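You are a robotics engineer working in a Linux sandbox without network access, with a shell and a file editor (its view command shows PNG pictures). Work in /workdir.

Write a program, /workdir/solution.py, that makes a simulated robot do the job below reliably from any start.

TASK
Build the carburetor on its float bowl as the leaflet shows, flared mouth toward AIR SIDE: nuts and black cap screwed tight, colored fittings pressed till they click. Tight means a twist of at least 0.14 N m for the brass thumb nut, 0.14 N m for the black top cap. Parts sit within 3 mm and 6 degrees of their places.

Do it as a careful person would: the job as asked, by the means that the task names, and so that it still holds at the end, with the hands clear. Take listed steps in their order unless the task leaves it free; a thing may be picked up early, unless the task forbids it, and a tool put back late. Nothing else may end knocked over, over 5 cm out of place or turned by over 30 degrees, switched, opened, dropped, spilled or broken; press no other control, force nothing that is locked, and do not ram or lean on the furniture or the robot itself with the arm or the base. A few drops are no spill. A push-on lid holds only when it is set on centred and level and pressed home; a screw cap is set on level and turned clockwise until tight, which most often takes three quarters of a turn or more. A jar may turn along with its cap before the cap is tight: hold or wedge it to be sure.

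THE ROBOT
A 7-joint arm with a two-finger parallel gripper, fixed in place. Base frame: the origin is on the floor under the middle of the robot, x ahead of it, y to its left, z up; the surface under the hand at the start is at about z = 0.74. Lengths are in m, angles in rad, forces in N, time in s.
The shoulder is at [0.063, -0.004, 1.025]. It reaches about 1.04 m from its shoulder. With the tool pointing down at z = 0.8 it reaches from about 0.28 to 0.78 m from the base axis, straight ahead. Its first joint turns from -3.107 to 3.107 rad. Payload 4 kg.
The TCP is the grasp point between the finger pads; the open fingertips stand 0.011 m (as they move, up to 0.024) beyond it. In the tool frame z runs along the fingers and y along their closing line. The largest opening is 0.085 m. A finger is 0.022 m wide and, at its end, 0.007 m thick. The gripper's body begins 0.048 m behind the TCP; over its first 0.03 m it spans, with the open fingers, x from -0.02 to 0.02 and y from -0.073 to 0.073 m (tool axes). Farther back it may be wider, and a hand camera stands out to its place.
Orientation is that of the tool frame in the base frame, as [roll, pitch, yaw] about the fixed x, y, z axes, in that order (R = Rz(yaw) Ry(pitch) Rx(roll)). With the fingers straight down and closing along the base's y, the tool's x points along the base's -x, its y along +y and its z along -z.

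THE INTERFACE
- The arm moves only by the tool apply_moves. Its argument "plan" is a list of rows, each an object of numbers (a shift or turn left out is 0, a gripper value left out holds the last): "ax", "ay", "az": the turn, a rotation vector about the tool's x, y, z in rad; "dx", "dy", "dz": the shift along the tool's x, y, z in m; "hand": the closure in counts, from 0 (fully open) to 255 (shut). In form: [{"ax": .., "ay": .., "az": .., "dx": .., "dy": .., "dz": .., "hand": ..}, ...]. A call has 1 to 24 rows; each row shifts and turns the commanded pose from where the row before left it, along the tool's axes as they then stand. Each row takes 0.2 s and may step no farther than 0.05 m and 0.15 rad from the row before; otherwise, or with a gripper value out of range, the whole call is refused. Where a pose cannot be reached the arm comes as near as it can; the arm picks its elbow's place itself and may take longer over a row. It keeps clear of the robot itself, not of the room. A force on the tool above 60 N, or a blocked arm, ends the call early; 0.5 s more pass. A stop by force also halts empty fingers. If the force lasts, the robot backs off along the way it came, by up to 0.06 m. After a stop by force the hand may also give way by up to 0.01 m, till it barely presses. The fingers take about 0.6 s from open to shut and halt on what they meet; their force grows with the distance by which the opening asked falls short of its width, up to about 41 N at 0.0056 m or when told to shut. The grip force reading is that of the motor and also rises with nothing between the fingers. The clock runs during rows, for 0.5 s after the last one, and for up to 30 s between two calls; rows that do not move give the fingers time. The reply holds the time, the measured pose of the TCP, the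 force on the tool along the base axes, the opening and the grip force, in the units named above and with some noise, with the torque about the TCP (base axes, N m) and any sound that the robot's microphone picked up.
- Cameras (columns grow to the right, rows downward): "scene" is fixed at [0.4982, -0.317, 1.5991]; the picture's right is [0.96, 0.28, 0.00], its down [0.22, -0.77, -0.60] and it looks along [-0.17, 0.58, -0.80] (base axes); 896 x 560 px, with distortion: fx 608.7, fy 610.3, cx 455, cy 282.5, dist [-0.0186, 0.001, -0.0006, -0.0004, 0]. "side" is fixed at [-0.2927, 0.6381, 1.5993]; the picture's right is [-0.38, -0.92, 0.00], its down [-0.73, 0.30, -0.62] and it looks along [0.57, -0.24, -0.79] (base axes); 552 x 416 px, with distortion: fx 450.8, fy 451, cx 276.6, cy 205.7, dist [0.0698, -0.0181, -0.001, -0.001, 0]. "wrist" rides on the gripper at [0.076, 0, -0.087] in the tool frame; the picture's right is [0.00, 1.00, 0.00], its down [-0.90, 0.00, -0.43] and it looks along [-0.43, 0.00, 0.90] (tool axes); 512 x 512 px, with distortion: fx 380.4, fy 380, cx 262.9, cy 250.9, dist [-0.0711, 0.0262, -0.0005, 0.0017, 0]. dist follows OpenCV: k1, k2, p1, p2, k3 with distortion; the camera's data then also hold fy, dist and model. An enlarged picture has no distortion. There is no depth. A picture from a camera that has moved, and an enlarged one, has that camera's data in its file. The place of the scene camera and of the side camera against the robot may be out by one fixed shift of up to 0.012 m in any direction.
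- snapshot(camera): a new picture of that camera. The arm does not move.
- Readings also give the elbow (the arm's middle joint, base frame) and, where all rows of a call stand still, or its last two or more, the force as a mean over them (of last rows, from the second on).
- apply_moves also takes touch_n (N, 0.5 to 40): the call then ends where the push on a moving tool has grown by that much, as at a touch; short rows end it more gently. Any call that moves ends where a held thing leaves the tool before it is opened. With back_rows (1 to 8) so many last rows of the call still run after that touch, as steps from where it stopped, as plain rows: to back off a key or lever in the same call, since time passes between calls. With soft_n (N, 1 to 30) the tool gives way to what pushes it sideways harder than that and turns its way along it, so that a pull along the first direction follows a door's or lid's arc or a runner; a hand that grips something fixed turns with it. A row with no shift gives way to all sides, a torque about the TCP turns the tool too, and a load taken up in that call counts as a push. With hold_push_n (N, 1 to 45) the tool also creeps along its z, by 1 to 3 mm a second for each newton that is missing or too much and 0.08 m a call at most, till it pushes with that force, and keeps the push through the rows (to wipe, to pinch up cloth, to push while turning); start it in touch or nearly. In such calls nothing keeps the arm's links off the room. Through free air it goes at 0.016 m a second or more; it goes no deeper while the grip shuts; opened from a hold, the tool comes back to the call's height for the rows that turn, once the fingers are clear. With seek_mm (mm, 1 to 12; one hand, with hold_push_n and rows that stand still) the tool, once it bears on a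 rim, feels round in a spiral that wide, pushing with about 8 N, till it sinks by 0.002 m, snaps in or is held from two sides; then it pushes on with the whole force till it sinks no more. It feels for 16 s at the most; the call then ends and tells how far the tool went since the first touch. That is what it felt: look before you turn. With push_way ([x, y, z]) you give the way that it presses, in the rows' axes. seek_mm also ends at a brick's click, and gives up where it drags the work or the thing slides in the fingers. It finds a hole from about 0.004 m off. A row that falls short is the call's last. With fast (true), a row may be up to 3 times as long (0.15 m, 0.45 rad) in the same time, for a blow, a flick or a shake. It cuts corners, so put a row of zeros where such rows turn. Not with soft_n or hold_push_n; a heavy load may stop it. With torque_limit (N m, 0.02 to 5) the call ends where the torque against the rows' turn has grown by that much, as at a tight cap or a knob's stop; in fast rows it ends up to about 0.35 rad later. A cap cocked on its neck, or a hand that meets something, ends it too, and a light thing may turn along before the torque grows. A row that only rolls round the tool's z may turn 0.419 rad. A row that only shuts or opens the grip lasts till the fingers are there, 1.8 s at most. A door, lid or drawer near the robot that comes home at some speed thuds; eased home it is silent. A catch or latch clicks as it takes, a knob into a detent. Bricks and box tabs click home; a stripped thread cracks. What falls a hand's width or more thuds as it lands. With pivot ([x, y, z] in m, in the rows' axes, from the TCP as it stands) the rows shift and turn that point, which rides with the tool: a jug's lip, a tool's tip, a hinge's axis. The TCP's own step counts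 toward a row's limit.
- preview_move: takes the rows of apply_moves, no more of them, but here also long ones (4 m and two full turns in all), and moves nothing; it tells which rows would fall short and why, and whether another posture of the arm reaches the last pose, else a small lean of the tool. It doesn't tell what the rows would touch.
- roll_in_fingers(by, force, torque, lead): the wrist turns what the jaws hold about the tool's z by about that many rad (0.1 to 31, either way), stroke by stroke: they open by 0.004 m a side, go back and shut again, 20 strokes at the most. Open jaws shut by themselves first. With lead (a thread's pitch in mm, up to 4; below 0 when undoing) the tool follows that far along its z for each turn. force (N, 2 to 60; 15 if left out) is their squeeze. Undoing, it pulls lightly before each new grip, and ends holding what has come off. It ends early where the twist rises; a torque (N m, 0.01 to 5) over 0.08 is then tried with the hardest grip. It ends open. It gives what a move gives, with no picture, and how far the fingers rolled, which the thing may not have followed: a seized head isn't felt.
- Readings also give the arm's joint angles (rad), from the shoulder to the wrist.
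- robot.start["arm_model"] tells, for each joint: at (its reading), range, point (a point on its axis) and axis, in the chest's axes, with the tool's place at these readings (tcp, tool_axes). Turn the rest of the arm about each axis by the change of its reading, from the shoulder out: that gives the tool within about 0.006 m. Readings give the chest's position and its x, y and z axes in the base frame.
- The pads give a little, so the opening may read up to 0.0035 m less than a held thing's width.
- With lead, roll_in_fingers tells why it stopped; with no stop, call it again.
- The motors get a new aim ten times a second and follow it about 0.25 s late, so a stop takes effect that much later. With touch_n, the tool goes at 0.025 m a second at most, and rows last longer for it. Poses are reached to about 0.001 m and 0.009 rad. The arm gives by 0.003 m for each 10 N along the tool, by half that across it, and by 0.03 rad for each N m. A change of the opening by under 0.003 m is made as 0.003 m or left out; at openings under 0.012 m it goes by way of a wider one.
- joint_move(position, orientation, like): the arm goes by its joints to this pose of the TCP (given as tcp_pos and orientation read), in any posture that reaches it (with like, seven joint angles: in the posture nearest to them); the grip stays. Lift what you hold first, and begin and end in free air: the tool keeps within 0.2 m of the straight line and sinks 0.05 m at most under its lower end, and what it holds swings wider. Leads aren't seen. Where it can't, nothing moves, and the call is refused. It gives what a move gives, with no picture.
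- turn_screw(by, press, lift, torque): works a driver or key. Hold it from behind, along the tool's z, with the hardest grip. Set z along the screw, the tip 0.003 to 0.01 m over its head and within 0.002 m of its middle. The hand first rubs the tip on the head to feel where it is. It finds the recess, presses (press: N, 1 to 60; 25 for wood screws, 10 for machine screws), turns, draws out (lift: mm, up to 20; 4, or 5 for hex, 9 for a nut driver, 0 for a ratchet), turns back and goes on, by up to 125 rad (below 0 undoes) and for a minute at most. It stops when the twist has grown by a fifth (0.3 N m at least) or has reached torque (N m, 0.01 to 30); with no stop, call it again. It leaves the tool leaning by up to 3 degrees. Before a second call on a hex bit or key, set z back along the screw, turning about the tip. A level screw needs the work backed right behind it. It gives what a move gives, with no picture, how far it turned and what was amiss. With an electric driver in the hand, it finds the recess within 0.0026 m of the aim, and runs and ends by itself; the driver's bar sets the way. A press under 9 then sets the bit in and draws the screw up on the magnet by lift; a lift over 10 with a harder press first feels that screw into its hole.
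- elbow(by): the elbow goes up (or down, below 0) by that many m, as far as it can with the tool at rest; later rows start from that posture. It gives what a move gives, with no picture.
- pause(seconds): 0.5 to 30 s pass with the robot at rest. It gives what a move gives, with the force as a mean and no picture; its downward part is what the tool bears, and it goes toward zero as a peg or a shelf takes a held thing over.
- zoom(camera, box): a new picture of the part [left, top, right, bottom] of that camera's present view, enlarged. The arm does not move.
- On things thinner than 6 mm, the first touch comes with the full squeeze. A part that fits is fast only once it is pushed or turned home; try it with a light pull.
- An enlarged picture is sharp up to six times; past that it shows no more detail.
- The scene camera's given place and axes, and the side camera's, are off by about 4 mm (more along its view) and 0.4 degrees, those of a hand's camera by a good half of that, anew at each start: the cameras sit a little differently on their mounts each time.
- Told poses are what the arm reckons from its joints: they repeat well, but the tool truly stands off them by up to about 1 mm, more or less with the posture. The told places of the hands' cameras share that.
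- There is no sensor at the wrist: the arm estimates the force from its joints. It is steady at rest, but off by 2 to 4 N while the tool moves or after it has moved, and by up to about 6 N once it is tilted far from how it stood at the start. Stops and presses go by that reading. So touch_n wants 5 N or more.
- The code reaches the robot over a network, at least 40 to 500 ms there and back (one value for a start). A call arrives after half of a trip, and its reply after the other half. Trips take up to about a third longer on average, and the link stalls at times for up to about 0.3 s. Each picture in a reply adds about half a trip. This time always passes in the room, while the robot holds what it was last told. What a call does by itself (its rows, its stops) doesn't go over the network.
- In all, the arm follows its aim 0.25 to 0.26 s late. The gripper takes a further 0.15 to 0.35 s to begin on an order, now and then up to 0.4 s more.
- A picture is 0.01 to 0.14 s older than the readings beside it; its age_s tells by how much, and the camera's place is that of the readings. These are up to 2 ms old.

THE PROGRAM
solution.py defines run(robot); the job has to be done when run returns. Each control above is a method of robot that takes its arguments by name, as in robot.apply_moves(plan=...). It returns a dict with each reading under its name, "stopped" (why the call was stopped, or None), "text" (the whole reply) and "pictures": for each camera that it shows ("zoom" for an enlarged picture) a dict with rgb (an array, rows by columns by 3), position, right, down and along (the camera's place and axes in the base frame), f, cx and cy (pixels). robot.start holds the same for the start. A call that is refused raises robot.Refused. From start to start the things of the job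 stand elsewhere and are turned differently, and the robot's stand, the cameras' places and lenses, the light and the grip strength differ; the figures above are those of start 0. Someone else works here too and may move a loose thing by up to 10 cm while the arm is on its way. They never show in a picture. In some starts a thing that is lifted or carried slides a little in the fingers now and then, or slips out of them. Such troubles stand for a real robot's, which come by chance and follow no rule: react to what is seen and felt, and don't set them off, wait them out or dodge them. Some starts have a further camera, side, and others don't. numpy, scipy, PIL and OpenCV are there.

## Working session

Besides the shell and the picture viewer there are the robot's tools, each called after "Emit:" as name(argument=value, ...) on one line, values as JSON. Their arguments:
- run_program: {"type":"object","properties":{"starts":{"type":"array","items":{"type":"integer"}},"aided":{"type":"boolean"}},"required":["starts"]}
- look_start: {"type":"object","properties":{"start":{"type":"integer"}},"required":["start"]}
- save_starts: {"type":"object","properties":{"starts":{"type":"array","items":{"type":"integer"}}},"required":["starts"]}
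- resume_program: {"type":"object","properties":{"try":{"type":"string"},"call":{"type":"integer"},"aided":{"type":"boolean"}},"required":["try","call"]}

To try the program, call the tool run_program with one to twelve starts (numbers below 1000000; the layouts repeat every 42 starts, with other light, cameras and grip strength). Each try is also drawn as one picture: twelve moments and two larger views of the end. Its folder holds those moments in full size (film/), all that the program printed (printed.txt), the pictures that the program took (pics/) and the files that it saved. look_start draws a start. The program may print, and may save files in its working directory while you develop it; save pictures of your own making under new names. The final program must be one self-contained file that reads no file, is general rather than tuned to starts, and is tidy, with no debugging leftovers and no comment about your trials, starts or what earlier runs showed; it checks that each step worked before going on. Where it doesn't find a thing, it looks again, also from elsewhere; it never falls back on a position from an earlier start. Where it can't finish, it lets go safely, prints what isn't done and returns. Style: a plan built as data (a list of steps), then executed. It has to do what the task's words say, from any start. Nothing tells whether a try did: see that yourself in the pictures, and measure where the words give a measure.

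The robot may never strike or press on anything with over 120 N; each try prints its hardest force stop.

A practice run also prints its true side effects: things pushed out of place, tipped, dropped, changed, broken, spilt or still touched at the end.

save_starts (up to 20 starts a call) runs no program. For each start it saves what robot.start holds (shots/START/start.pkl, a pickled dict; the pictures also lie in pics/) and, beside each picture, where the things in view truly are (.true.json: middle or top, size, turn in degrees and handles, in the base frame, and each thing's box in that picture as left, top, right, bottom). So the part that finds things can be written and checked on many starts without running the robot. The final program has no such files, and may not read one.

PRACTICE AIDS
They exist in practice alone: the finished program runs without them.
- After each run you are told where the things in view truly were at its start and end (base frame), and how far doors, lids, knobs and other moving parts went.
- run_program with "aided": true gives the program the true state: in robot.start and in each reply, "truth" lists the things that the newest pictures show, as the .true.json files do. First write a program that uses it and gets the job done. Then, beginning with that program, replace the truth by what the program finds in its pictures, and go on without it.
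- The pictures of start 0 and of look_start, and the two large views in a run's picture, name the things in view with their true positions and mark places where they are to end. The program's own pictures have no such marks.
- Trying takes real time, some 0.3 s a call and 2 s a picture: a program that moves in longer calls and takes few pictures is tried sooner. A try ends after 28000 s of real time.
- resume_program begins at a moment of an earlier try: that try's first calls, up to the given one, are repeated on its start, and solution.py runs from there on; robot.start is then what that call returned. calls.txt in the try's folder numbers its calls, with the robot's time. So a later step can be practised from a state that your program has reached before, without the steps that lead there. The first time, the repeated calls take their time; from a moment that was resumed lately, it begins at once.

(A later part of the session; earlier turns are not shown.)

```bash
cd /workdir && cat dev/src/70_finder.py
```

```text
# ------------------------------------------------------------ finding things

SURVEY = [(0, 0), (-25, 0), (-50, 0), (-40, 1), (-15, 1), (15, 1), (40, 1), (50, 0), (25, 0)]
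LIKELY, SLACK_PINCH, REACHES = 0.35, 10, (4, 3, 2, 1.5, 1, 0.7, 0.5)
SEARCH_ORDER = [GASKET, BODY, FLOAT, VENT, NUT, CAP, BOOT, CHOKE, INLET, NEEDLE, SPRING, SLIDE]


def ball(point, radius):
    return point + radius * np.vstack([np.eye(3), -np.eye(3)])


class Lost(Trouble):
    """A part is not where it was."""


class Hopeless(Trouble):
    """Trying again would not help."""


class Finder:
    """Moves the hand about and keeps the scene up to date."""

    def __init__(self, robot):
        self.robot, self.arm, self.scene = robot, Arm(robot), Scene(robot.start["tcp_pos"])
        self.camera, self.planner = Camera(self.arm), Planner(self.arm, self.scene)
        self.held, self.hold, self.grip, self.heading = None, None, 0.0, 0.0

    # ---- moving

    def hand(self):
        return hand_shape(round(max(self.arm.width, self.arm.opening), 3))

    def holds(self):
        """Tells whether the part is still between the fingers; a slack grip is tightened first."""
        arm, least = self.arm, max(self.grip - 5 * MM, self.grip / 2)
        for _ in range(2):
            if arm.pinch < SLACK_PINCH and arm.width > least:
                arm.jaws(arm.opening - 3.5 * MM)
        return arm.width > least

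    def moved(self, stopped):
        """Check a move through free air."""
        if self.held:
            self.held.pose = self.arm.tool @ inv(self.hold)
            if not self.holds():
                part, self.held = self.held, None
                part.score = 0
                self.scene.fallen.add(part.kind)
                raise Lost(f"the {part.kind.name} slipped out of the fingers")
        if stopped:
            raise Trouble(f"the arm was stopped: {stopped}")

    def travel(self, goal):
        for T in self.planner.route(goal, self.hand(), self.held, self.hold):
            self.moved(self.arm.go(T))
            if norm(self.arm.force) > 20:
                raise Trouble("the hand met something on its way")

    def spread(self, opening):
        """Set the empty fingers, higher up if there is no room for that here."""
        space = Space(self.scene)
        for _ in range(4):
            if not space.clear([self.arm.aim], hand_shape(opening), 5 * MM):
                self.moved(self.arm.slide(raised(self.arm.aim, 0.03)))
        self.arm.jaws(opening)

    # ---- looking

    def screens(self, thing):
        return [(other.kind.shape, other.pose) for other in self.scene.others(thing)
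                if norm(other.middle - thing.middle) < 0.1 + other.kind.shape.reach]

    def views_of(self, points, count, distance):
        """Enlarged pictures of the points, from sides that differ."""
        middle, space, hand = points.mean(0), Space(self.scene), self.hand()
        choices = list(product(np.arange(-150, 151, 30) * DEG, (-0.2, 0, 0.2, 0.445, 0.7, 0.95), (0, 0.05, 0.12)))
        tools = np.array([self.camera.gaze(middle, self.arm.outward(middle) + turn, lean, distance + more)
                          for turn, lean, more in choices])
        rays = (tools @ self.camera.mount)[:, :3, 2]
        cost = self.arm.solve(tools)[1] + 4 * np.array(choices)[:, 2] + 0.5 * abs(between(rays, -Z) - 0.45)
        round_about = space.points - middle
        round_about = round_about[(norm(round_about) > norm(points - middle).max() + 3 * MM) & (norm(round_about) < distance)]
        cost += [3 * (norm(np.cross(round_about[round_about @ ray < 0], ray)) < 12 * MM).any() for ray in rays]
        views, fresh = [], 1 - 0.1 * between(tools[:, :3, 0], self.arm.tool[:3, 0])
        while len(views) < count and np.isfinite(cost.min()):
            k = (cost - fresh).argmin()
            cost[k] = np.inf
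            if not space.clear([tools[k]], hand, 0.015):
                continue
            self.travel(tools[k])
            views.append(self.camera.look(points))
            apart = between(rays, rays[k]) + 0.3 * between(tools[:, :3, 0], tools[k, :3, 0])
            fresh = apart if len(views) == 1 else np.minimum(fresh, apart)
        return views

    def sweep(self, aside=0.0, out=0.0):
        """Pictures of the whole table from high above."""
        views = []
        for turn, far in SURVEY:
            heading = self.heading + (turn + aside) * DEG
            T = self.camera.gaze(level(heading) * (0.55 + 0.25 * far + out) + self.scene.table * Z, heading,
                                 0.445 + 0.3 * far + out, 0.5 + 0.05 * far)
            if self.scene.things:
                self.travel(T)
            else:
                self.moved(self.arm.go(T))
            views.append(self.camera.look())
        self.camera.tone = self.scene.find_table(views)
        for view in views:
            view.tone = self.camera.tone
        return views

    def fixed_views(self):
        views = [View(self.robot.snapshot(camera=name)["pictures"][name]) for name in self.robot.start["pictures"] if name != "wrist"]
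        for view in views:
            view.tone = self.scene.find_table([view])
        return views

    def measure(self, thing, views, slack=4, reaches=REACHES):
        """Fit a thing at rest to the views; gives the share of its edges that were met."""
        upright = thing.kind.sides == 0 and abs(thing.pose[2, 2]) > 0.9
        tilt = 1.2 * bool(upright and thing.kind.peg)
        thing.pose, met = fit(thing.kind.shape, thing.pose, views, (slack, slack, 0.4, tilt, tilt, 0 if upright else 2.5 * slack),
                              screens=self.screens(thing), reaches=reaches)
        return met

    def sight(self, kind, views, others):
        """Likely places of a thing of this kind, judged by colour and by edges, the best first."""
        found = [thing for thing in self.scene.spot(kind, views, others)[:8] if thing.score > 0.2]
        merits = [thing.score * (1 + self.measure(thing, views, reaches=(4, 3, 2, 1.5))) for thing in found]
        return [found[k] for k in np.argsort(merits)[::-1]]

    def add(self, kind, views):
        found = self.sight(kind, views, self.scene.things)
        if not found:
            return None
        self.scene.things.append(found[0])
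        if kind is GASKET and found[0].pose[2, 3] > self.scene.table + 7 * MM and not self.scene.the(CRADLE):
            self.scene.things.append(Thing(CRADLE, raised(found[0].pose, -CRADLE_TOP * MM), loose=False))
        return found[0]

    def calibrate(self, bowl):
        """Measure the bowl, the table's height and the camera's error together; then see which side has the label."""
        views = self.views_of(bowl.corners, 7, 0.25)
        for widest in (12, 6, 20, 6):
            bowl.pose, met = fit(BOWL.shape, bowl.pose, views, (5, 5, 3, 0, 0, 3), mount=self.camera.error,
                                 reaches=np.r_[np.linspace(widest, 2, 15), 1.5, 1, 1, 0.7, 0.5, 0.5])
            if met > 0.8:
                break
        if met < 0.6:
            raise Trouble("the float bowl could not be measured")
        self.scene.table = bowl.pose[2, 3]
        shades = []
        for T in (bowl.pose, bowl.pose @ turned(Z, np.pi)):
            label, wood = (put(T, grid(xs, [-45], np.arange(7, 16, 2)) * MM) for xs in (np.arange(-28, 29), np.r_[-70:-40, 40:70]))
            facing = [view for view in views if unit(view.pose[:3, 3] - label.mean(0)) @ T[:3, 1] < -0.08]
            shade = [np.median(view.sample(view.tint[..., 2], view.pixels(label)))
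                     - np.median(view.sample(view.tint[..., 2], view.pixels(wood))) for view in facing]
            shades.append(np.median(shade) if shade else -0.3)
        if shades[1] < shades[0]:
            bowl.pose = bowl.pose @ turned(Z, np.pi)
        self.note("shades", shades)

    def note(self, *words):
        pass

    def survey(self):
        scene = self.scene
        for name, picture in self.robot.start["pictures"].items():
            if name != "wrist":
                scene.find_table([View(picture)])
        self.heading = heading_of(scene.top[norm(scene.top[:, :2]) < 0.9].mean(0))
        self.arm.slide(raised(self.arm.aim, 0.05))
        views = self.sweep()
        fixed = self.fixed_views()
        bowl = self.add(BOWL, views)
        if not bowl:
            raise Trouble("the float bowl was not found")
        bowl.loose = False
        scene.carve([(view, 6 * MM) for view in views] + [(view, 20 * MM) for view in fixed])
        self.calibrate(bowl)
        for view in views:
            view.pose = view.told @ twist(self.camera.error)
        for _ in range(2):
            scene.things += filter(None, [scene.find_stand(views + fixed, views)])
        rack = self.add(RACK, views)
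        if rack:
            rack.loose = False
            if rack.pose[:3, 0] @ bowl.pose[:3, 0] < 0:
                rack.pose = rack.pose @ turned(Z, np.pi)
        for kind in SEARCH_ORDER:
            for _ in range(sum(step.kind is kind for step in PLAN)):
                self.add(kind, views)
        scene.carve([(view, 6 * MM) for view in views] + [(view, 20 * MM) for view in fixed])

    def best_fit(self, thing, poses, views, reaches):
        """Fit a thing from each of the poses; gives the best score with its share of edges met and its pose."""
        fits = []
        for T in poses:
            thing.pose = T
            met = self.measure(thing, views, reaches=reaches)
            shows_hole = thing.kind is FLOAT and abs(T[2, 2]) > 0.9  # on its side, a float has the same outline
            fits.append((met * self.scene.likeness(thing, views, self.scene.others(thing)) * (1 + 0.09 * shows_hole), met, thing.pose))
        self.note("examine", thing.kind.name, sorted([(round(float(s), 2), round(float(m), 2), round(T[2, 2], 1)) for s, m, T in fits])[::-1][:5])
        return max(fits, key=lambda entry: entry[0])

    def examine(self, thing):
        """Look at a loose part closely and mend its pose and its score."""
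        kind, others, before = thing.kind, self.scene.others(thing), thing.score
        views = self.views_of(ball(thing.middle, kind.shape.reach + 8 * MM), 2, 0.18 + kind.shape.reach)
        if not views:
            thing.score = 0
            return
        poses = [thing.pose] + [guess.pose for guess in self.scene.match_at(views[0], views[0].pixels(thing.middle), kind, others)]
        poses += [swung(T, kind.shape, np.pi) for T in poses if kind.sides == 1 or kind.sides == 0 and abs(T[2, 2]) < 0.9]
        score, met, T = self.best_fit(thing, poses, views, REACHES)
        if kind is SLIDE and abs(T[2, 2]) < 0.5:  # lying, it mirrors edges that draw the fit off its outline
            poses = [shift(aside * MM * np.cross(Z, T[:3, 2])) @ swung(T, kind.shape, turn * DEG)
                     for aside, turn in product(range(-6, 7, 2), (-4, 0, 4, 176, 180, 184))]
            score, met, T = self.best_fit(thing, poses, views, REACHES[3:])
        thing.pose, thing.score = T, max(score, 0.85 * before * met)
        if met < 0.75:
            self.examine_perched(thing, max(met + 0.15, 0.65))

    def examine_perched(self, thing, needed):
        """See if a part leans or lies on something: a pose like that is taken if it meets the needed share of edges."""
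        shape, others = thing.kind.shape, self.scene.others(thing)
        views = self.views_of(ball(thing.middle + 15 * MM * Z, shape.reach + 25 * MM), 3, 0.19 + shape.reach)
        for T in perches(thing, views, others) if len(views) > 1 else ():
            guess = Thing(thing.kind, T)
            guess.pose, met = fit(shape, T, views, (3, 3, 3, 6, 6, 6), screens=self.screens(thing), reaches=REACHES)
            score = met * self.scene.likeness(guess, views, others)
            self.note("perched", score, met, guess.pose[2, 2], (guess.middle[2] - self.scene.table) / MM)
            if met > needed and score > LIKELY and lowest(shape, guess.pose) > self.scene.table - 3 * MM:
                thing.pose, thing.score, needed = guess.pose, max(score, thing.score), met

    def candidates(self, kind, known):
        """Places where a loose part of this kind may be: where it was, round about there, and all over the table."""
        scene, tried = self.scene, []
        looks = [partial(self.sweep, aside, out) for aside, out in ((0, 0), (12, -0.08), (-12, 0.05))]
        if known:
            looks.insert(0, partial(self.views_of, ball(np.r_[known.middle[:2], scene.table], 0.15), 2, 0.33))
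            scene.things = scene.others(known)
            if known.score:
                yield known
        self.spread(WIDEST)
        for look in looks:
            views = look()
            for others in (scene.things, [thing for thing in scene.things if not thing.loose]):
                new = (thing for thing in self.sight(kind, views, others)
                       if all(norm(thing.middle - place) > 0.015 for place in tried))
                for thing in islice(new, 2):
                    tried.append(thing.middle)
                    yield thing

    def find(self, kind, known):
        """A loose part of this kind, measured from close by; at best the known one."""
        scene, seen = self.scene, []
        loose = [thing for thing in scene.things if thing.kind is kind and thing.loose]
        known = known or max(loose, key=lambda thing: thing.score, default=None)
        for thing in self.candidates(kind, known):
            seen.append(thing)
            with scene.supposing(thing):
                self.examine(thing)
            if thing.score > kind.sure:
                break
        best = max(seen, key=lambda thing: thing.score, default=None)
        if not best or best.score < LIKELY:
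            raise Hopeless(f"the {kind.name} was not found")
        for thing in seen:
            if thing.score > LIKELY and not scene.loose_at(thing):
                scene.enter(thing)
        scene.enter(best)
        if best is not known:
            scene.clutter = scene.clutter[norm((scene.clutter - best.middle)[:, :2]) > kind.shape.reach + 0.02]
        return best

    def confirm(self, thing):
        """Measure a part once more from where the hand is; gives the share of its edges that were met."""
        view, before = self.camera.look(thing.corners), thing.pose
        met = self.measure(thing, [view], 1.5, (2, 1.5, 1, 0.7, 0.5))
        self.note("confirm", round(float(met), 2), (thing.middle - put(before, thing.kind.shape.middle)) / MM)
        if met < 0.4:
            thing.pose = before
            raise Lost(f"the {thing.kind.name} is no longer at its place")
        return met
```

```bash
cd /workdir && cat dev/src/50_scene.py dev/src/25_kinds.py; cat dev/final.py dev/mk.py dev/sub.py
```

```text
# ---------------------------------------------------------- what stands where

FARTHEST = 1.0
LEDGES = {BOWL: 18, RACK: RACK_TOP, CRADLE: 4}  # the height at which a fallen part lies on them


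def grown(mask, pixels):
    size = 2 * max(int(round(pixels)), 1) + 1
    return cv2.dilate(mask.astype(np.uint8), cv2.getStructuringElement(cv2.MORPH_ELLIPSE, (size, size))) > 0


def explained(view, things):
    """The pixels that show these things or the hand."""
    known = view.blind > 0
    for thing in things:
        shape, depth = thing.kind.shape, view.depth(thing.middle)
        beyond_frame = (abs(view.pixels(thing.middle) - view.size / 2) - view.size / 2).max()
        if depth > 0.03 and beyond_frame < 2 * shape.reach * view.focal / depth:
            layer = view.draw(shape, thing.pose)
            known |= grown(layer > 0, max(3 * MM, 0.04 * shape.reach) * view.focal / depth) & np.any(
                [view.colours[colour] for colour in shape.colours if colour in view.colours], axis=0)
            if not any(colour in ("teak", "wood") for colour in shape.colours):
                known |= grown(layer > 0, 2 * MM * view.focal / depth) & ~view.colours["mint"]
    return known


class Outline:
    """Compares a kind's coloured outline with one spot of a picture."""

    def __init__(self, view, kind, point, play, others):
        self.shape = kind.shape
        radius = 1.15 * self.shape.reach + play
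        count = int(np.clip(2 * radius / (0.8 * MM), 64, 160))
        self.view, self.pixel = view.patch(point, radius, count), 2 * radius / count
        self.play = max(int(play / self.pixel), 1)
        self.free = ~explained(self.view, others)
        self.masks = {number + 1: self.view.colours[colour] & self.free
                      for number, colour in enumerate(self.shape.colours) if colour in self.view.colours}

    def match(self, T):
        """How well it matches at best near this pose (0 to 1), the share of it in sight, and the pixel of its middle."""
        def overlap(mask, stencil):
            inner = stencil[self.play:-self.play, self.play:-self.play]
            return cv2.matchTemplate(mask.astype(np.float32), inner.astype(np.float32), cv2.TM_CCORR)

        layer = self.view.draw(self.shape, T)
        if "mirror" in self.shape.colours and abs(T[2, 2]) < 0.5:  # lying, it mirrors the room instead of the table
            layer[layer > 0] = 1 + self.shape.colours.index("dusk")
        inside = np.isin(layer, list(self.masks))
        rim = grown(inside, max(4 * MM, 0.15 * self.shape.reach) / self.pixel) & (layer == 0)
        hit = sum(overlap(mask, layer == number) for number, mask in self.masks.items())
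        sight, whole = overlap(self.free, inside), inside.sum() + 1
        score = hit / (0.7 * sight + 0.3 * whole + overlap(np.any(list(self.masks.values()), axis=0), rim))
        row, column = np.unravel_index(score.argmax(), score.shape)
        return score[row, column], sight[row, column] / whole, self.view.pixels(put(T, self.shape.middle)) + (column, row) - self.play

    def centroid(self):
        """The pixel in the middle of all that has the kind's colours."""
        return np.vstack([self.view.size / 2, np.argwhere(np.any(list(self.masks.values()), axis=0))[:, ::-1]]).mean(0)

    def settle(self, T):
        """The score and the pose of the best match, with the thing shifted on its level."""
        score, _, pixel = self.match(T)
        middle = put(T, self.shape.middle)
        return score, shift(self.view.ground(pixel, middle[2]) - middle) @ T


def swung(T, shape, angle):
    """The pose turned about the upright through the shape's middle."""
    return about(put(T, shape.middle), Z, angle) @ T


def perches(thing, views, others):
    """The poses that match the views best, of all that a thing can have when it leans or lies on something."""
    kind, middle, random = thing.kind, thing.middle, np.random.default_rng(0)
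    for play in (25 * MM, 15 * MM, 10 * MM):
        outlines = [Outline(view, kind, middle, play, others) for view in views]
        middle = crossing([outline.view for outline in outlines], [outline.centroid() for outline in outlines], middle)
    turns = Rotation.random(600 if kind.sides else 150, random).as_matrix()
    for play, keep, spread in ((20 * MM, 12, 12), (10 * MM, 8, 6), (8 * MM, 4, 3), (6 * MM, 4, 0)):
        outlines, found = [Outline(view, kind, middle, play, others) for view in views], []
        for R in turns:
            scores, _, pixels = zip(*(outline.match(pose(R, middle - R @ kind.shape.middle)) for outline in outlines))
            point = crossing([outline.view for outline in outlines], pixels, middle)
            miss = max(norm(outline.view.pixels(point) - pixel) * outline.pixel for outline, pixel in zip(outlines, pixels))
            found.append((np.mean(scores) / (1 + (2 * miss / play) ** 2), R, point))
        found = sorted(found, key=lambda entry: -entry[0])[:keep]
        middle = found[0][2]
        turns = [spin(random.normal(size=3), spread * DEG * bool(k)) @ R for _, R, _ in found for k in range(12)]
    return [pose(R, point - R @ kind.shape.middle) for _, R, point in found]


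class Scene:
    """The table, which lies at or near the given point, the things known on it, and points on whatever else stands there."""

    def __init__(self, near):
        self.near, self.table, self.things, self.fallen = near, 0.74, [], set()
        self.top, self.clutter = np.zeros((0, 3)), np.zeros((0, 3))

    def the(self, kind):
        return next((thing for thing in self.things if thing.kind is kind), None)

    def others(self, thing):
        return [other for other in self.things if other is not thing]

    def loose_at(self, thing):
        """The loose things that this one may have been taken for."""
        return [other for other in self.things if other.loose and norm((other.middle - thing.middle)[:2]) < 12 * MM
                and (other.kind is GASKET) == (thing.kind is GASKET)]

    def enter(self, thing):
        """Add a thing, in place of any loose one that was thought to be there."""
        self.things = [other for other in self.things if other not in self.loose_at(thing)] + [thing]

    @contextmanager
    def supposing(self, thing):
        things = self.things
        self.enter(thing)
        try:
            yield
        finally:
            self.things = things

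    def hole(self, number):
        rack = self.the(RACK)
        return put(rack.pose, np.array([RACK_HOLES[number], 0, RACK_TOP]) * MM)

    def on_table(self, points, margin=0.0):
        planes = ConvexHull(self.top[:, :2]).equations
        return (points[..., :2] @ planes[:, :2].T + planes[:, 2]).max(-1) < -margin

    def find_table(self, views):
        """Take the nearest green patch of the table's level for its top; gives the top's tone in these views."""
        cells = grid(np.arange(-1.2, 1.2, 0.02), np.arange(-1.2, 1.2, 0.02), [self.table])
        tints = np.array([[view.sample(view.tint[..., k] * (view.blind == 0), view.pixels(cells)) for view in views]
                          for k in range(3)])
        red, blue, light = tints
        green = (red < -0.04) & (-0.55 < blue) & (blue < 0) & (light > 3.8)
        patches = ndimage.label(ndimage.binary_opening(green.any(0).reshape(120, 120)))[0].ravel()
        if not patches.any():
            raise Trouble("no table is in sight")
        nearness = np.exp(-(norm((cells - self.near)[:, :2]) / 0.3) ** 2)
        top = patches == 1 + np.bincount(patches, nearness)[1:].argmax()
        self.top = np.unique(np.vstack([self.top, cells[top]]), axis=0)
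        return np.median(tints[:, green & top], axis=1)

    def seeds(self, view, kind, others):
        """Pixels amid blobs of the kind's colour that lie on the table, the likeliest first."""
        known = explained(view, others)
        mask = view.colours[kind.colour] & ~known
        if kind is STAND:
            places = grid(*[np.arange(-FARTHEST, FARTHEST, 0.12)] * 2, [self.table + kind.shape.middle[2]])
            found = view.pixels(places[self.on_table(places, -0.05)])
            return found[view.sample(cv2.blur(mask.astype(np.float32), (15, 15)), found) > 0.5]
        pixel = view.depth(view.ground(view.size / 2, self.table)) / view.focal
        own = 1 + kind.shape.colours.index(kind.colour)
        sample = view.patch(view.ground(view.size / 2, self.table), kind.shape.reach * 1.5, 64)
        area = (sample.draw(kind.shape, shift(view.ground(view.size / 2, self.table)) @ kind.rests[0]) == own).mean()
        area *= (3 * kind.shape.reach / pixel) ** 2
        near, wide = (2 * int(n * kind.shape.reach / pixel) + 1 for n in (0.75, 1.5))
        ground = cv2.blur((view.colours["table"] | known & (view.blind == 0)).astype(np.float32), (wide + 8, wide + 8))
        blobs, seeds = ndimage.label(mask & ~view.colours["table"])[0], []
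        apart = (blobs > 0) & (np.bincount(blobs.ravel())[blobs] < near ** 2 * 2)
        for layer in (apart, mask):
            amount = cv2.GaussianBlur(cv2.blur(layer.astype(np.float32), (near, near)), (0, 0), near / 6) * near ** 2
            peaks = (amount == cv2.dilate(amount, np.ones((near, near)))) & (amount > 0.08 * area) & (ground > 0.3)
            found = np.argwhere(peaks)[np.argsort(-np.minimum(amount[peaks] / area, 0.5) - ground[peaks]), ::-1]
            places = view.ground(found, self.table + kind.shape.middle[2])
            found = found[self.on_table(places, -0.02) & (norm(places[:, :2]) < FARTHEST)][:6]
            seeds += [pixel for pixel in found if all(norm(pixel - other) > near / 4 for other in seeds)]
        return seeds

    def poses_at(self, view, pixel, kind):
        """The poses at rest that a thing can have with its middle at this pixel."""
        poses = []
        for height in (0, CRADLE_TOP) if kind is GASKET else (0, *LEDGES.values()) if kind in self.fallen else (0,):
            for rest in kind.rests:
                middle = view.ground(pixel, self.table + height * MM + put(rest, kind.shape.middle)[2])
                ledge = next((LEDGES[thing.kind] for thing in self.things if thing.kind in LEDGES and thing.covers(middle)), 0)
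                if height in (ledge, CRADLE_TOP):
                    poses.append(shift((*middle[:2], self.table + height * MM)) @ rest)
        for number in range(len(RACK_HOLES)) if kind.peg and self.the(RACK) else ():
            T = shift(self.hole(number) - kind.peg * MM * Z)
            head = put(T, kind.shape.middle * 1.4)
            if norm(view.ground(pixel, head[2]) - head) < 20 * MM:
                poses.append(T)
        return poses

    def match_at(self, view, pixel, kind, others):
        """The best pose for each way to rest at this pixel, as things with their scores."""
        shape, found = kind.shape, []
        for T in self.poses_at(view, pixel, kind):
            play = 4 * MM + (0 if kind.peg and T[2, 2] > 0.99 else 0.5 * shape.reach)
            rounds = [np.arange(0, 180 if kind.sides == 2 else 360, 15), (-10, -5, 0, 5, 10), (-3, 0, 3)]
            for angles in [(0,)] if kind.sides == 0 and abs(T[2, 2]) > 0.99 else rounds:
                outline = Outline(view, kind, put(T, shape.middle), play, others)
                score, T = max((outline.settle(swung(T, shape, angle * DEG)) for angle in angles), key=lambda pair: pair[0])
                play = max(0.4 * play, 3 * MM)
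            found.append(Thing(kind, T, score))
        return found

    def spot(self, kind, views, others):
        """Likely places of a thing of this kind, the best first."""
        found, tried = [], []
        seeds = [(view, pixel) for view in views for pixel in self.seeds(view, kind, others)]
        for view, pixel in sorted(seeds, key=lambda seed: norm(seed[1] - seed[0].size * (0.5, 0.4))):
            place = view.ground(pixel, self.table + kind.shape.middle[2])
            if sum(norm(place - earlier) < 0.6 * kind.shape.reach for earlier in tried) < 2:
                tried.append(place)
                found += [thing for thing in self.match_at(view, pixel, kind, others) if thing.score > 0.25]
        found = sorted(found, key=lambda thing: -thing.score)[:20]
        for thing in found:
            thing.score = self.likeness(thing, views, others)
        return sorted(found, key=lambda thing: -thing.score)

    def likeness(self, thing, views, others):
        """How well the views that show its place agree with a thing (0 to 1)."""
        total, weights = 0, 0.1
        for view in views:
            if view.depth(thing.middle) > 0.05 and (abs(view.pixels(thing.middle) / view.size - 0.5) < 0.5).all():
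                score, sight, _ = Outline(view, thing.kind, thing.middle, 3 * MM, others).match(thing.pose)
                total, weights = total + sight ** 2 * score, weights + sight ** 2
        return total / weights

    def find_stand(self, views, steady):
        """A leaflet stand whose edges show in the steady views and which covers no bare table, or None."""
        found = []
        for guess in self.spot(STAND, views, self.things)[:6:2]:
            for aside, angle in ((0, 0), (80, 0), (-80, 0), (0, 15), (0, -15)):
                T, met = fit(STAND.shape, guess.pose @ shift(aside * MM * X) @ turned(Z, angle * DEG), steady,
                             (30, 30, 0, 0, 0, 5), reaches=(30, 30, 20, 20, 10, 10, 5, 3, 2))
                bare = np.concatenate([view.colours["no paper"][(view.draw(STAND.shape, T) > 0) & (view.blind == 0)]
                                       for view in steady])
                found.append(Thing(STAND, T, met - 10 * bare.sum() / (len(bare) + 1), False))
        return max((stand for stand in found if stand.score > 0.45), key=lambda stand: stand.score, default=None)

    def carve(self, views):
        """Keep as clutter the space over the table that no view shows to be free."""
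        cell = 10 * MM
        low, high = self.top.min(0), self.top.max(0)
        axes = np.arange(low[0], high[0], cell), np.arange(low[1], high[1], cell), self.table + np.arange(cell / 2, 0.34, cell)
        points = grid(*axes)
        left = np.flatnonzero(np.repeat(self.on_table(points[::len(axes[2])], 0.02), len(axes[2])))
        for view, doubt in views:
            free = view.colours["table"] & (view.blind == 0)
            for thing in self.things:
                free |= grown(view.draw(thing.kind.shape, thing.pose), doubt * view.focal / max(view.depth(thing.middle), 0.2))
            free = cv2.morphologyEx(free.astype(np.uint8), cv2.MORPH_CLOSE, np.ones((2, 2))) & (view.blind == 0)
            room = view.sample(cv2.distanceTransform(free, cv2.DIST_L2, 3), view.pixels(points[left]))
            left = left[room * view.depth(points[left]) / view.focal < doubt]
        solid = np.zeros([len(axis) for axis in axes], bool)
        solid.flat[left] = True
        solid = np.logical_and.accumulate(solid, axis=2)
        self.clutter = points[(solid & ~ndimage.binary_erosion(solid)).ravel()]


@dataclass
class Grip:
    """Where the fingers can take a part (mm): its width, the stretch of its axis that has this width,
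    how much of that the pads had best cover, the closing line (None: any), how far behind the
    fingertips the part had best lie, and where the place is beside its axis."""
    width: float
    zone: tuple
    bite: float
    across: np.ndarray = None
    depth: float = 4
    at: tuple = (0, 0)


@dataclass(eq=False)
class Kind:
    """A sort of thing. sides: how often it looks the same in a turn about its axis (0: round)."""
    name: str
    shape: Shape
    colour: str
    sides: int = 0
    tilts: tuple = ((0, 0),)
    grips: tuple = ()
    peg: float = 0
    reversible: bool = False
    squeeze: float = 8
    sure: float = 0.62

    @cached_property
    def rests(self):
        """Its poses at rest on a level top, with its middle over the origin."""
        rests = []
        for about_x, about_y in self.tilts:
            T = turned(Y, about_y * DEG) @ turned(X, about_x * DEG)
            rests.append(shift(-np.r_[put(T, self.shape.middle)[:2], put(T, self.shape.corners)[:, 2].min()]) @ T)
        return rests


@dataclass(eq=False)
class Thing:
    kind: Kind
    pose: np.ndarray
    score: float = 0
    loose: bool = True

    @property
    def middle(self):
        return put(self.pose, self.kind.shape.middle)

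    @property
    def corners(self):
        return put(self.pose, self.kind.shape.corners)

    def covers(self, point):
        return (abs(put(inv(self.pose), point)[:2]) < self.kind.shape.corners[:, :2].max(0)).all()


UPRIGHT, LYING, UPENDED = (0, 0), (0, 90), (0, 180)
BOWL = Kind("float bowl", bowl_shape(), "wood", 2)
RACK = Kind("rack", rack_shape(), "teak", 2)
CRADLE = Kind("cradle", cradle_shape(), "teak", 2)
STAND = Kind("leaflet stand", stand_shape(), "steel", 1)
FLOAT = Kind("float", float_shape(), "black", 2, (UPRIGHT, LYING, (90, 0)),
             (Grip(24, (0, 24), 8, X), Grip(42, (0, 24), 8, Y)), reversible=True)
GASKET = Kind("gasket", gasket_shape(), "mint", 2, (UPRIGHT,),
              tuple(Grip(width, (0, 3), 3, Y, 8, at)
                    for width, *at in ((56, 0, 0), (20, 55, 0), (20, -55, 0), (6, 0, 25), (6, 0, -25))),
              reversible=True, squeeze=2, sure=0.45)
BODY = Kind("carburetor body", body_shape(), "steel", 1, (UPRIGHT,), (Grip(41, (46, 68), 15, X),), sure=0.45)
NUT = Kind("thumb nut", nut_shape(), "brass", 0, (UPRIGHT, LYING, UPENDED), (Grip(22, (9, 30), 12),))
INLET = Kind("white fuel inlet", inlet_shape(), "steel", 0, (LYING,), (Grip(14, (9, 23), 8),), 9)
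CHOKE = Kind("blue choke plunger", choke_shape(), "blue", 0, ((0, 92), UPENDED), (Grip(16, (13, 25), 9),), 9)
VENT = Kind("yellow vent cap", vent_shape(), "brass", 0, ((0, 84), UPENDED), (Grip(17, (14, 25), 8),), 9)
SLIDE = Kind("throttle slide", slide_shape(), "dusk", 0, (UPRIGHT, LYING, UPENDED), (Grip(32, (0, 58), 15),), sure=0.45)
NEEDLE = Kind("jet needle", needle_shape(), "brass", 0, ((0, 86),), (Grip(10, (54.5, 66), 7),), 25, sure=0.45)
SPRING = Kind("slide spring", spring_shape(), "wire", 0, (UPRIGHT, LYING), (Grip(20, (0, 23), 8),), reversible=True)
CAP = Kind("black top cap", cap_shape(), "black", 0, (UPRIGHT, LYING), (Grip(48, (0, 25), 11),), squeeze=2.5)
BOOT = Kind("red cable boot", boot_shape(), "red", 0, (UPRIGHT, LYING), (Grip(16, (0, 16), 10),))


@dataclass
class Step:
    """One step of the leaflet. Lengths are in mm.

    seat: the part's place on the thing that it goes onto. entry: how far over its seat it first meets that thing.
    stop: how far over its seat it comes to rest until it is pressed or screwed. drop: how far over its seat
    it may be let go. lean: how far the hand may lean (degrees). pitch: of its thread.
    """
    name: str
    way: str
    kind: Kind
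    onto: Kind
    seat: tuple
    entry: float
    stop: float = 0
    drop: float = 0
    lean: float = 30
    pitch: float = 0


def in_boss(boss):
    return *boss[:2], boss[2] - 9


PLAN = [
    Step("first float on its pin", "square", FLOAT, BOWL, (PINS[0], 0, 24), entry=28, drop=20),
    Step("second float on its pin", "square", FLOAT, BOWL, (PINS[1], 0, 24), entry=28, drop=20),
    Step("gasket over the studs", "set", GASKET, BOWL, (0, 0, 52), entry=22, drop=10),
    Step("body over the studs", "set", BODY, BOWL, (0, 0, 55), entry=19),
    Step("first thumb nut", "screw", NUT, BOWL, (STUDS[0], 0, 59.5), entry=14.5, stop=6, lean=0, pitch=1),
    Step("second thumb nut", "screw", NUT, BOWL, (STUDS[1], 0, 59.5), entry=14.5, stop=6, lean=0, pitch=1),
    Step("white inlet in the side boss", "press", INLET, BODY, in_boss(INLET_BOSS), entry=9, stop=1, drop=4, lean=45),
    Step("blue choke in the rear boss", "press", CHOKE, BODY, in_boss(CHOKE_BOSS), entry=9, stop=1, drop=4, lean=45),
    Step("yellow vent in the front boss", "press", VENT, BODY, in_boss(VENT_BOSS), entry=9, stop=1, drop=4, lean=45),
    Step("slide in the tower", "set", SLIDE, BODY, (0, 0, 12), entry=66, drop=35),
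    Step("needle in the slide", "set", NEEDLE, BODY, (0, 0, 10), entry=60, drop=30),
    Step("spring in the slide", "set", SPRING, BODY, (0, 0, 64.5), entry=14, drop=8),
    Step("black cap on the tower", "screw", CAP, BODY, (0, 0, 68.7), entry=10, stop=6, lean=0, pitch=2),
    Step("red boot on the cap", "press", BOOT, CAP, (0, 0, 25.5), entry=11, stop=2, drop=4, lean=60),
]
import glob, re
src = ''.join(open(f).read() for f in sorted(glob.glob('/workdir/dev/src/*.py')))
src = src.replace('    def note(self, *words):\n        pass\n\n', '')
src = re.sub(r'^ *self\.note\(.*\n', '', src, flags=re.M)
open('/workdir/solution.py', 'w').write(src)
compile(src, 'solution.py', 'exec')
"mk.py [-r RUN STEP] [-l LAST] [-x extra.py]"
import sys,glob,base64,pickle,zlib
a=sys.argv[1:]; src=''.join(open(f).read() for f in sorted(glob.glob('/workdir/dev/src/*.py')))
state,first,last='',0,99
if '-r' in a:
    i=a.index('-r'); run=glob.glob('/workdir/runs/%s*'%a[i+1])[0]; first=int(a[i+2]) if a[i+2].isdigit() else 0; raw=open(run+('/step%02d.state'%first if a[i+2].isdigit() else '/%s.state'%a[i+2]),'rb').read(); state=base64.b64encode(raw).decode()
    print(run,'call',pickle.loads(zlib.decompress(raw))['n'])
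if '-l' in a: last=int(a[a.index('-l')+1])
extra=open(a[a.index('-x')+1]).read() if '-x' in a else ''
open('/workdir/solution.py','w').write(src+'\n'+extra+open('/workdir/dev/dbg.py').read()+'SKIP = [%s]\n'%(a[a.index('-s')+1] if '-s' in a else '')+'FIRST, LAST, STATE = %d, %d, %r\n'%(first,last,state))
def sub(p,*pairs):
    p='/workdir/dev/src/'+p; s=open(p).read()
    for a,b in zip(pairs[::2],pairs[1::2]):
        assert s.count(a)==1,(p,a,s.count(a)); s=s.replace(a,b)
    open(p,'w').write(s)
```

```bash
cd /workdir && ls runs | tail -30; grep -h -i "refus" runs/06[5-8]*/log.txt runs/066*/calls.txt 2>/dev/null | cut -c1-260 | sort | uniq -c | sort -rn | head -30; cat dev/dbg.py | head -80
```

```text
063_start215
064_start215
065_start187
065_start209
065_start215
065_start219
066_start220
066_start221
066_start222
066_start223
066_start224
066_start225
066_start226
066_start227
066_start228
066_start229
066_start230
066_start231
067_start209
067_start220
067_start222
067_start227
067_start229
067_start230
068_start209
068_start215
068_start222
068_start227
068_start229
068_start230
     15   - joint_move REFUSED it found no way there; nothing moved [ 1.6  0.2  0.   1.5  0.1  1.  -0.2] [ 1.4  0.3 -0.   1.5  0.2  0.7 -0.2]
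      4   - joint_move REFUSED it found no way there; nothing moved [ 1.9  0.1  0.   1.5  0.1  1.1 -0.2] [ 1.5  0.2 -0.3  1.4  0.2  0.8 -0.3]
      4   - joint_move REFUSED it found no way there; nothing moved [ 1.7  0.2  0.   1.4  0.1  0.8 -0.2] [ 1.2  0.2 -0.   1.5  0.1  0.8 -0.2]
      3   - joint_move REFUSED it found no way there; nothing moved [ 1.9  0.1  0.   1.5  0.1  1.1 -0.2] [ 1.5  0.2 -0.2  1.4  0.2  0.8 -0.3]
      3   - joint_move REFUSED it found no way there; nothing moved [ 1.7  0.2  0.   1.4  0.1  0.8 -0.2] [ 1.2  0.2 -0.1  1.5  0.1  0.8 -0.2]
      3   - joint_move REFUSED it found no way there; nothing moved [ 1.7  0.1  0.   1.5  0.1  1.1 -0.2] [ 1.3  0.4 -1.3  1.4  0.6  1.3 -0.6]
      2   - joint_move REFUSED it found no way there; nothing moved [ 1.9  0.2  0.   1.4  0.1  1.  -0.2] [ 1.6  0.3 -0.3  1.4  0.3  0.7 -0.3]
      2   - joint_move REFUSED it found no way there; nothing moved [ 1.7  0.2  0.   1.5  0.1  1.  -0.2] [ 1.6  0.3  0.   1.4  0.2  0.6 -0.2]
      2   - joint_move REFUSED it found no way there; nothing moved [ 1.6  0.2  0.   1.5  0.1  1.  -0.2] [ 1.4  0.3 -0.1  1.5  0.2  0.7 -0.2]
      2   - joint_move REFUSED it found no way there; nothing moved [ 1.6  0.2  0.   1.5  0.1  1.  -0.2] [ 1.4  0.3 -0.   1.5  0.2  0.7 -0.3]
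      2   - joint_move REFUSED it found no way there; nothing moved [ 1.6  0.2  0.   1.5  0.1  0.8 -0.2] [ 1.   0.1 -0.   1.6  0.1  0.8 -0.2]
      2   - joint_move REFUSED it found no way there; nothing moved [ 1.5  0.2  0.   1.5  0.1  1.  -0.2] [ 1.3  0.3 -0.9  1.4  0.4  1.1 -0.5]
      2   - joint_move REFUSED it found no way there; nothing moved [ 1.5  0.2  0.   1.5  0.1  1.  -0.2] [ 1.3  0.3 -0.9  1.4  0.4  1.1 -0.4]
      1   - joint_move REFUSED it found no way there; nothing moved [1.8 0.6 0.  1.8 0.2 0.6 2.3] [ 1.7  0.7 -0.   1.5  0.   1.  -0.5]
      1   - joint_move REFUSED it found no way there; nothing moved [1.7 0.5 0.  1.7 0.2 1.  0.7] [ 1.5  0.4 -0.   2.   0.   0.8 -2.1]
      1   - joint_move REFUSED it found no way there; nothing moved [0.1 1.1 0.  1.  0.5 1.2 2.6] [-0.1  1.   0.   1.1 -0.   1.1 -0.7]
      1   - joint_move REFUSED it found no way there; nothing moved [-1.5  1.  -0.   1.3 -0.9  1.5  2.4] [-1.   0.5  0.   2.  -0.9  0.8 -1.4]
      1   - joint_move REFUSED it found no way there; nothing moved [-1.4  1.5 -0.   0.4 -0.7  1.9  2.9] [-1.4  1.1 -0.   1.1 -0.6  1.5 -0.7]
      1   - joint_move REFUSED it found no way there; nothing moved [-1.3  0.6 -0.   1.8 -1.   0.4 -2.2] [-1.5  1.1 -0.   1.3 -0.7  1.6  2.5]
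      1   - joint_move REFUSED it found no way there; nothing moved [-1.2 -0.2 -0.   2.3 -0.2  1.2 -1. ] [0.  0.2 0.  2.1 0.1 1.  0.3]
      1   - joint_move REFUSED it found no way there; nothing moved [-1.1  1.3 -0.   0.3 -0.5  1.9 -2.9] [-0.8  0.9 -0.   1.5  1.3  0.8  1.4]
      1   - joint_move REFUSED it found no way there; nothing moved [-0.6  1.5 -0.   0.4 -0.7  1.9  2.9] [-0.6  1.1 -0.   1.1 -0.7  1.4 -0.9]
      1   - joint_move REFUSED it found no way there; nothing moved [-0.6  1.2 -0.   1.3  0.9  1.4 -2.5] [-0.9  0.7  0.   1.9  1.5  0.3  1.6]
      1   - joint_move REFUSED it found no way there; nothing moved [-0.5  1.3 -0.   0.6 -0.7  1.9  2.9] [-0.2  0.9 -0.   1.3 -0.7  1.4 -0.8]
      1   - joint_move REFUSED it found no way there; nothing moved [-0.5  1.2 -0.   1.2  0.9  1.5 -2.5] [-0.7  0.7  0.   1.9  1.4  0.3  1.7]
      1   - joint_move REFUSED it found no way there; nothing moved [-0.5  1.  -0.   1.3  0.9  1.5 -2.4] [-0.8  0.7 -0.   1.6  0.7  0.7  1.6]
      1   - joint_move REFUSED it found no way there; nothing moved [-0.4  1.1 -0.   1.  -0.5  1.2 -2.6] [-0.1  1.  -0.   1.1  0.   1.1  0. ]
      1   - joint_move REFUSED it found no way there; nothing moved [-0.4  0.8 -0.   1.5  0.8  1.5 -2.5] [-0.4  0.5 -0.   1.7  0.6  1.2  1. ]
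      1   - joint_move REFUSED it found no way there; nothing moved [-0.3  0.8 -0.   1.5  0.8  1.5 -2.5] [-0.5  0.3 -0.   2.1  1.   0.6  1.9]
      1   - joint_move REFUSED it found no way there; nothing moved [-0.   1.  -0.   1.2 -1.1  1.3  2.2] [ 0.4  0.7 -0.   1.6  0.6  0.7  1.6]


# ======== development harness
import pickle, base64, zlib, traceback, os, time
np.set_printoptions(precision=1, suppress=True, linewidth=200)
LOG = open('log.txt', 'w')
import builtins
def log(*a): builtins.print(*a, file=LOG, flush=True)
KN = {k.name: k for k in list(globals().values()) if isinstance(k, Kind)}
SN = {id(k.shape): k.name.split()[-1] if k is not CAP else 'topcap' for k in KN.values()}
class Tap:
    def __init__(s, robot, start=None, n=0): s.r = robot; s.start = start or robot.start; s.Refused = robot.Refused; s.n = n; s.truth = []; s.pics = 0
    def __getattr__(s, name):
        def call(**kw):
            t0 = time.time()
            try: r = getattr(s.r, name)(**kw)
            except s.Refused as e: log('  - %s REFUSED %s' % (name, str(e)[:150]), np.array(kw.get('like', [])), BB.arm.joints); raise
            s.n += 1; w = WALL.setdefault(name, [0, 0, 0]); w[0] += 1; w[1] += time.time() - t0; w[2] += len(r.get('pictures') or ())
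            if r.get('truth'): s.truth = r['truth']
            if name in ('zoom', 'snapshot'): return r
            o = {k: v for k, v in kw.items() if k not in ('plan', 'position', 'orientation', 'like')}
            if 'plan' in kw: o['n'] = len(kw['plan']); o.update({'hand': kw['plan'][0]['hand']} if 'hand' in kw['plan'][0] else {})
            extra = {k: v for k, v in r.items() if k not in KNOWN and not k.startswith('stopped')}
            log('  %d %s %s z=%.1f F=%s tz=%.3f w=%.1f g=%.0f %s %s' % (s.n, name[:5], o, (r['tcp_pos'][2] - .74) * 1000, np.array(r['ft_force']), r['torque'][2], r['gripper_width'] * 1000, r['grasp_force'], (r['stopped'] or '').replace('the force on the tool changed by as much as was asked','TOUCH').split('; the commanded')[0][:140], extra or ''))
            return r
        return call
KNOWN = {'stopped', 'text', 'time', 'tcp_pos', 'orientation', 'ft_force', 'torque', 'gripper_width', 'grasp_force', 'joint angles', 'elbow', 'pictures', 'truth', 'chest position', 'chest axes', 'mean force', "joints allow a turn about the tool's z of"}
_fit, _look, _spot = fit, Camera.look, Scene.spot
FITS = []; WALL = {}; T0 = time.time()
def look(self, *a, **k):
    v = _look(self, *a, **k); v.n = TAP.n; v.truth = TAP.truth; return v
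Camera.look = look
def fit(shape, T, views, *a, **k):
    R, m = _fit(shape, T, views, *a, **k)
    FITS.append((TAP.n, SN.get(id(shape)), T, R, float(m), [(getattr(v, 'n', -1), v.pose) for v in views])); return R, m
import re
Finder.note = lambda self, *w: log('#', re.sub(r'np.float\d+\(([^)]*)\)', r'\1', ' '.join('%.2f' % x if isinstance(x, (float, np.floating)) else str(x) for x in w)))
def save(b, name):
    st = dict(n=TAP.n, held=b.held and b.scene.things.index(b.held), things=[(t.kind.name, t.pose, t.score, t.loose) for t in b.scene.things], scene={k: v for k, v in vars(b.scene).items() if k not in ('things', 'fallen')},
              cam={k: v for k, v in vars(b.camera).items() if k not in ('arm', 'first')}, arm={k: v for k, v in vars(b.arm).items() if k not in ('robot', 'reply')},
              own={k: v for k, v in vars(b).items() if k not in ('robot', 'arm', 'scene', 'camera', 'planner', 'held') and isinstance(v, (int, float, str, np.ndarray, np.floating, type(None)))},
              start={k: ({c: {q: (x[:, :, :] * 0 if q == 'rgb' else x) for q, x in p.items()} for c, p in v.items()} if k == 'pictures' else v) for k, v in TAP.start.items() if k != 'truth'})
    open(name + '.state', 'wb').write(zlib.compress(pickle.dumps(st)))
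def tell(b, kind):
    B = b.scene.the(BOWL).pose
    for t in TAP.truth:
        if t['name'].split()[-1] == kind.name.split()[-1] and norm(np.array(t['centre']) - B[:3, 3]) < .2:
            log('# truth', t['name'], put(inv(B), t['centre'])[:2] / MM, 'z', [round((z - .74) * 1000) for z in t['foot_top_z']], 'tilt', t['tilt'], *(['yaw %.1f' % ((t['yaw'] - heading_of(B[:3, 0]) / DEG + 90) % 180 - 90)] if kind.sides else ['yaw %.0f bowl %.0f' % (t['yaw'], heading_of(B[:3, 0]) / DEG)] if kind in (NUT, CAP) else []))
_do, _survey = Builder.do, Builder.survey
def do(self, step, *a, **k):
    n = PLAN.index(step)
    if n < FIRST or n in SKIP: return
    log('==', n, step.name, 'call', TAP.n, 'cpu %.0f' % time.process_time(), 'wall %.0f' % (time.time() - T0)); save(self, 'step%02d' % n)
    if n > LAST: raise SystemError('end of test')
    try: return _do(self, step, *a, **k)
    finally: tell(self, step.kind)
def survey(self):
    global BB; BB = self
    if not STATE:
        _survey(self); B = inv(self.scene.the(BOWL).pose)
        log('error', self.camera.error * 1000, 'table %.4f' % self.scene.table, 'clutter', len(self.scene.clutter))
        for t in self.scene.things: log('thing', t.kind.name, '%.2f' % t.score, put(B, t.middle) / MM, 'up %.1f' % t.pose[2, 2], '%.0f' % (heading_of((B @ t.pose)[:3, 0]) / DEG))
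        return
    st = ST; self.scene.things = [Thing(KN[k], *r) for k, *r in st['things']]
    vars(self.scene).update(st['scene']); vars(self.camera).update(st['cam']); vars(self.arm).update(st['arm']); vars(self).update(st['own'])
    self.held = None if st.get('held') is None else self.scene.things[st['held']]
    if 'experiment' in globals(): experiment(self); raise SystemError
Builder.do, Builder.survey = do, survey
_mh = Builder.measure_hold
def measure_hold(self, view):
    _mh(self, view); p = self.held
    c = [t for t in view.truth if t['name'].split()[-1] == p.kind.name.split()[-1] and norm(np.array(t['centre']) - p.middle) < .04]
    if c:
        m = (p.corners.min(0) + p.corners.max(0)) / 2; e = (m - c[0]['centre']) / MM
        log('#   err', e, 'tilt %.0f/%.0f' % (between(p.pose[:3, 2], Z) / DEG, c[0]['tilt']), '!!' if norm(e) > 2.5 else '')
Builder.measure_hold = measure_hold
_br = Builder.bear_round
def bear_round(self, seat, *a):
    r = _br(self, seat, *a); log('# bear_round', r); return r
Builder.bear_round = bear_round
```

```bash
cd /workdir && grep -n -B4 -A8 "REFUSED" runs/068_start229/log.txt | cut -c1-230 | tail -60; grep -c . runs/068_start229/log.txt; grep -n "trouble" runs/068_start229/log.txt | head -30
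```

```text
473-  435 apply {'n': 6} z=73.1 F=[ 1.  -1.6  0.1] tz=-0.230 w=31.2 g=42  
474-# hold 0.79 [0.1 0.2 0.1 0.2 0.  0.3]
475-#   err [-0.4  0.7 -0.2] tilt 90/90 
476-  437 joint {} z=193.1 F=[ 0.8 -0.1 -0.5] tz=-0.140 w=31.2 g=42  
477:  - joint_move REFUSED it found no way there; nothing moved [-0.4  0.8 -0.   1.5  0.8  1.5 -2.5] [-0.4  0.5 -0.   1.7  0.6  1.2  1. ]
478-  438 apply {'n': 24} z=192.6 F=[2.3 0.7 0.9] tz=0.110 w=31.2 g=42  
479-  439 apply {'n': 3} z=194.8 F=[ 3.3 -0.5 -0.2] tz=-0.170 w=31.2 g=42  
480-  440 joint {} z=50.1 F=[ 1.3 -3.  -0.5] tz=-0.450 w=31.2 g=42  
481-# hold 0.87 [ 0.4  0.3 -0.1  0.   0.1  0. ]
482-#   err [-0.2  1.4 -0.6] tilt 0/1 
483-  442 apply {'n': 3} z=38.8 F=[ 1.1 -2.4  0.3] tz=-0.240 w=31.2 g=42  
484-# hold 0.87 [ 0.3  0.3 -0.1  0.1  0.   0.1]
485-#   err [-1.   1.  -0.8] tilt 0/0 
--
1104-  1063 apply {'n': 6} z=71.3 F=[0.4 2.3 1. ] tz=-0.310 w=20.4 g=33  
1105-# hold 0.93 [0.1 0.4 0.5 0.1 0.4 0.2]
1106-#   err [-0.8  0.4 -0.9] tilt 89/89 
1107-  1065 joint {} z=132.3 F=[0.1 3.3 2.1] tz=-0.300 w=20.4 g=33  
1108:  - joint_move REFUSED it found no way there; nothing moved [-1.5  1.  -0.   1.3 -0.9  1.5  2.4] [-1.   0.5  0.   2.  -0.9  0.8 -1.4]
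1109-  1066 apply {'n': 24} z=131.8 F=[1.5 2.2 2.4] tz=-0.090 w=20.4 g=33  
1110-  1067 apply {'n': 24} z=126.5 F=[1.9 3.9 1.5] tz=-0.330 w=20.4 g=33  
1111-  1068 apply {'n': 5} z=125.2 F=[1.5 4.2 2.8] tz=-0.390 w=20.4 g=33  
1112-  1069 joint {} z=40.2 F=[1.1 3.6 1.5] tz=-0.620 w=20.4 g=33  
1113-# hold 0.95 [ 0.2 -0.  -0.2 -0.   0.6 -0.1]
1114-#   err [-1.5 -0.5 -1.6] tilt 0/1 
1115-  1071 apply {'n': 3} z=29.2 F=[1.6 2.6 2.1] tz=-0.330 w=20.4 g=33  
1116-# hold 0.92 [ 0.4 -0.1 -0.2 -0.   0.5 -0. ]
--
1227-  1173 apply {'n': 6} z=73.5 F=[ 1.9 -0.8  1.3] tz=-0.160 w=48.0 g=21  
1228-# hold 0.92 [-0.   0.3  0.4  0.   0.7 -0.1]
1229-#   err [ 0.9 -0.6  3.8] tilt 152/152 !!
1230-  1175 joint {} z=151.2 F=[ 2.8 -1.   1.3] tz=-0.390 w=48.0 g=21  
1231:  - joint_move REFUSED it found no way there; nothing moved [-1.1  1.3 -0.   0.3 -0.5  1.9 -2.9] [-0.8  0.9 -0.   1.5  1.3  0.8  1.4]
1232-  1176 apply {'n': 24} z=111.5 F=[ 0.4 -1.7  2.6] tz=0.100 w=48.0 g=20  
1233-  1177 apply {'n': 24} z=83.0 F=[-1.2  1.   2.2] tz=0.150 w=48.0 g=20  
1234-  1178 apply {'n': 23} z=143.9 F=[-0.9  1.8 -0.2] tz=-0.280 w=48.0 g=20  
1235-  1179 joint {} z=50.6 F=[-0.2  2.1  1.8] tz=0.000 w=48.0 g=21  
1236-# hold 0.98 [-0.   0.3  1.1  0.   0.2 -0.1]
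1237-#   err [ 2.6 -4.8 -0.2] tilt 90/90 !!
1238-  1181 apply {'n': 3} z=39.6 F=[0.8 2.  0.7] tz=-0.150 w=48.0 g=20  
1239-# hold 0.96 [-0.1  0.3  1.2  0.   0.2 -0.1]
--
1258-  1198 apply {'n': 2} z=49.9 F=[0.7 0.8 0.8] tz=-0.010 w=47.5 g=16  
1259-  1199 apply {'n': 6} z=79.4 F=[1.3 1.4 0.4] tz=-0.210 w=47.5 g=16  
1260-# hold 0.92 [ 0.1  0.3  0.   0.1 -0.1  0.1]
1261-#   err [ 2.  -3.2 -0.5] tilt 90/90 !!
1262:  - joint_move REFUSED it found no way there; nothing moved [-0.5  1.2 -0.   1.2  0.9  1.5 -2.5] [-0.7  0.7  0.   1.9  1.4  0.3  1.7]
1263-  1201 apply {'n': 24} z=58.5 F=[ 0.4 -1.1  1.5] tz=0.000 w=47.5 g=17  
1264-  1202 apply {'n': 24} z=41.5 F=[ 2.1 -0.1  1.2] tz=0.030 w=47.5 g=16  
1265-  1203 apply {'n': 5} z=39.2 F=[2.6 0.1 2. ] tz=-0.180 w=47.5 g=17  
1266-# hold 0.87 [ 0.3  0.3 -0.   0.1 -0.4  0.2]
1267-#   err [ 0.2  0.9 -0. ] tilt 0/0 
1268-  1205 apply {'n': 3} z=28.3 F=[ 1.7 -0.1  1.5] tz=-0.030 w=47.5 g=16  
1269-# hold 0.84 [ 0.2  0.3 -0.   0.1 -0.5  0.1]
1270-#   err [-0.8  1.1 -0.3] tilt 0/0 
1296
154:# trouble the blue choke plunger slipped out of the fingers
215:# trouble the yellow vent cap slipped out of the fingers
324:# trouble the throttle slide slipped out of the fingers
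425:# trouble the throttle slide slipped out of the fingers
454:# trouble the throttle slide slipped out of the fingers
555:# trouble the jet needle slipped out of the fingers
757:# trouble the fingers missed the jet needle
781:# trouble the fingers did not get round the jet needle
917:# trouble the slide spring slipped out of the fingers
1193:# trouble the black top cap slipped out of the fingers
1277:# trouble no free way for the hand
1280:# trouble no free way for the hand
1283:# trouble no free way for the hand
1286:# trouble no free way for the hand
1288:# trouble no free way for the hand
1290:# trouble no free way for the hand
1292:# trouble no free way for the hand
```

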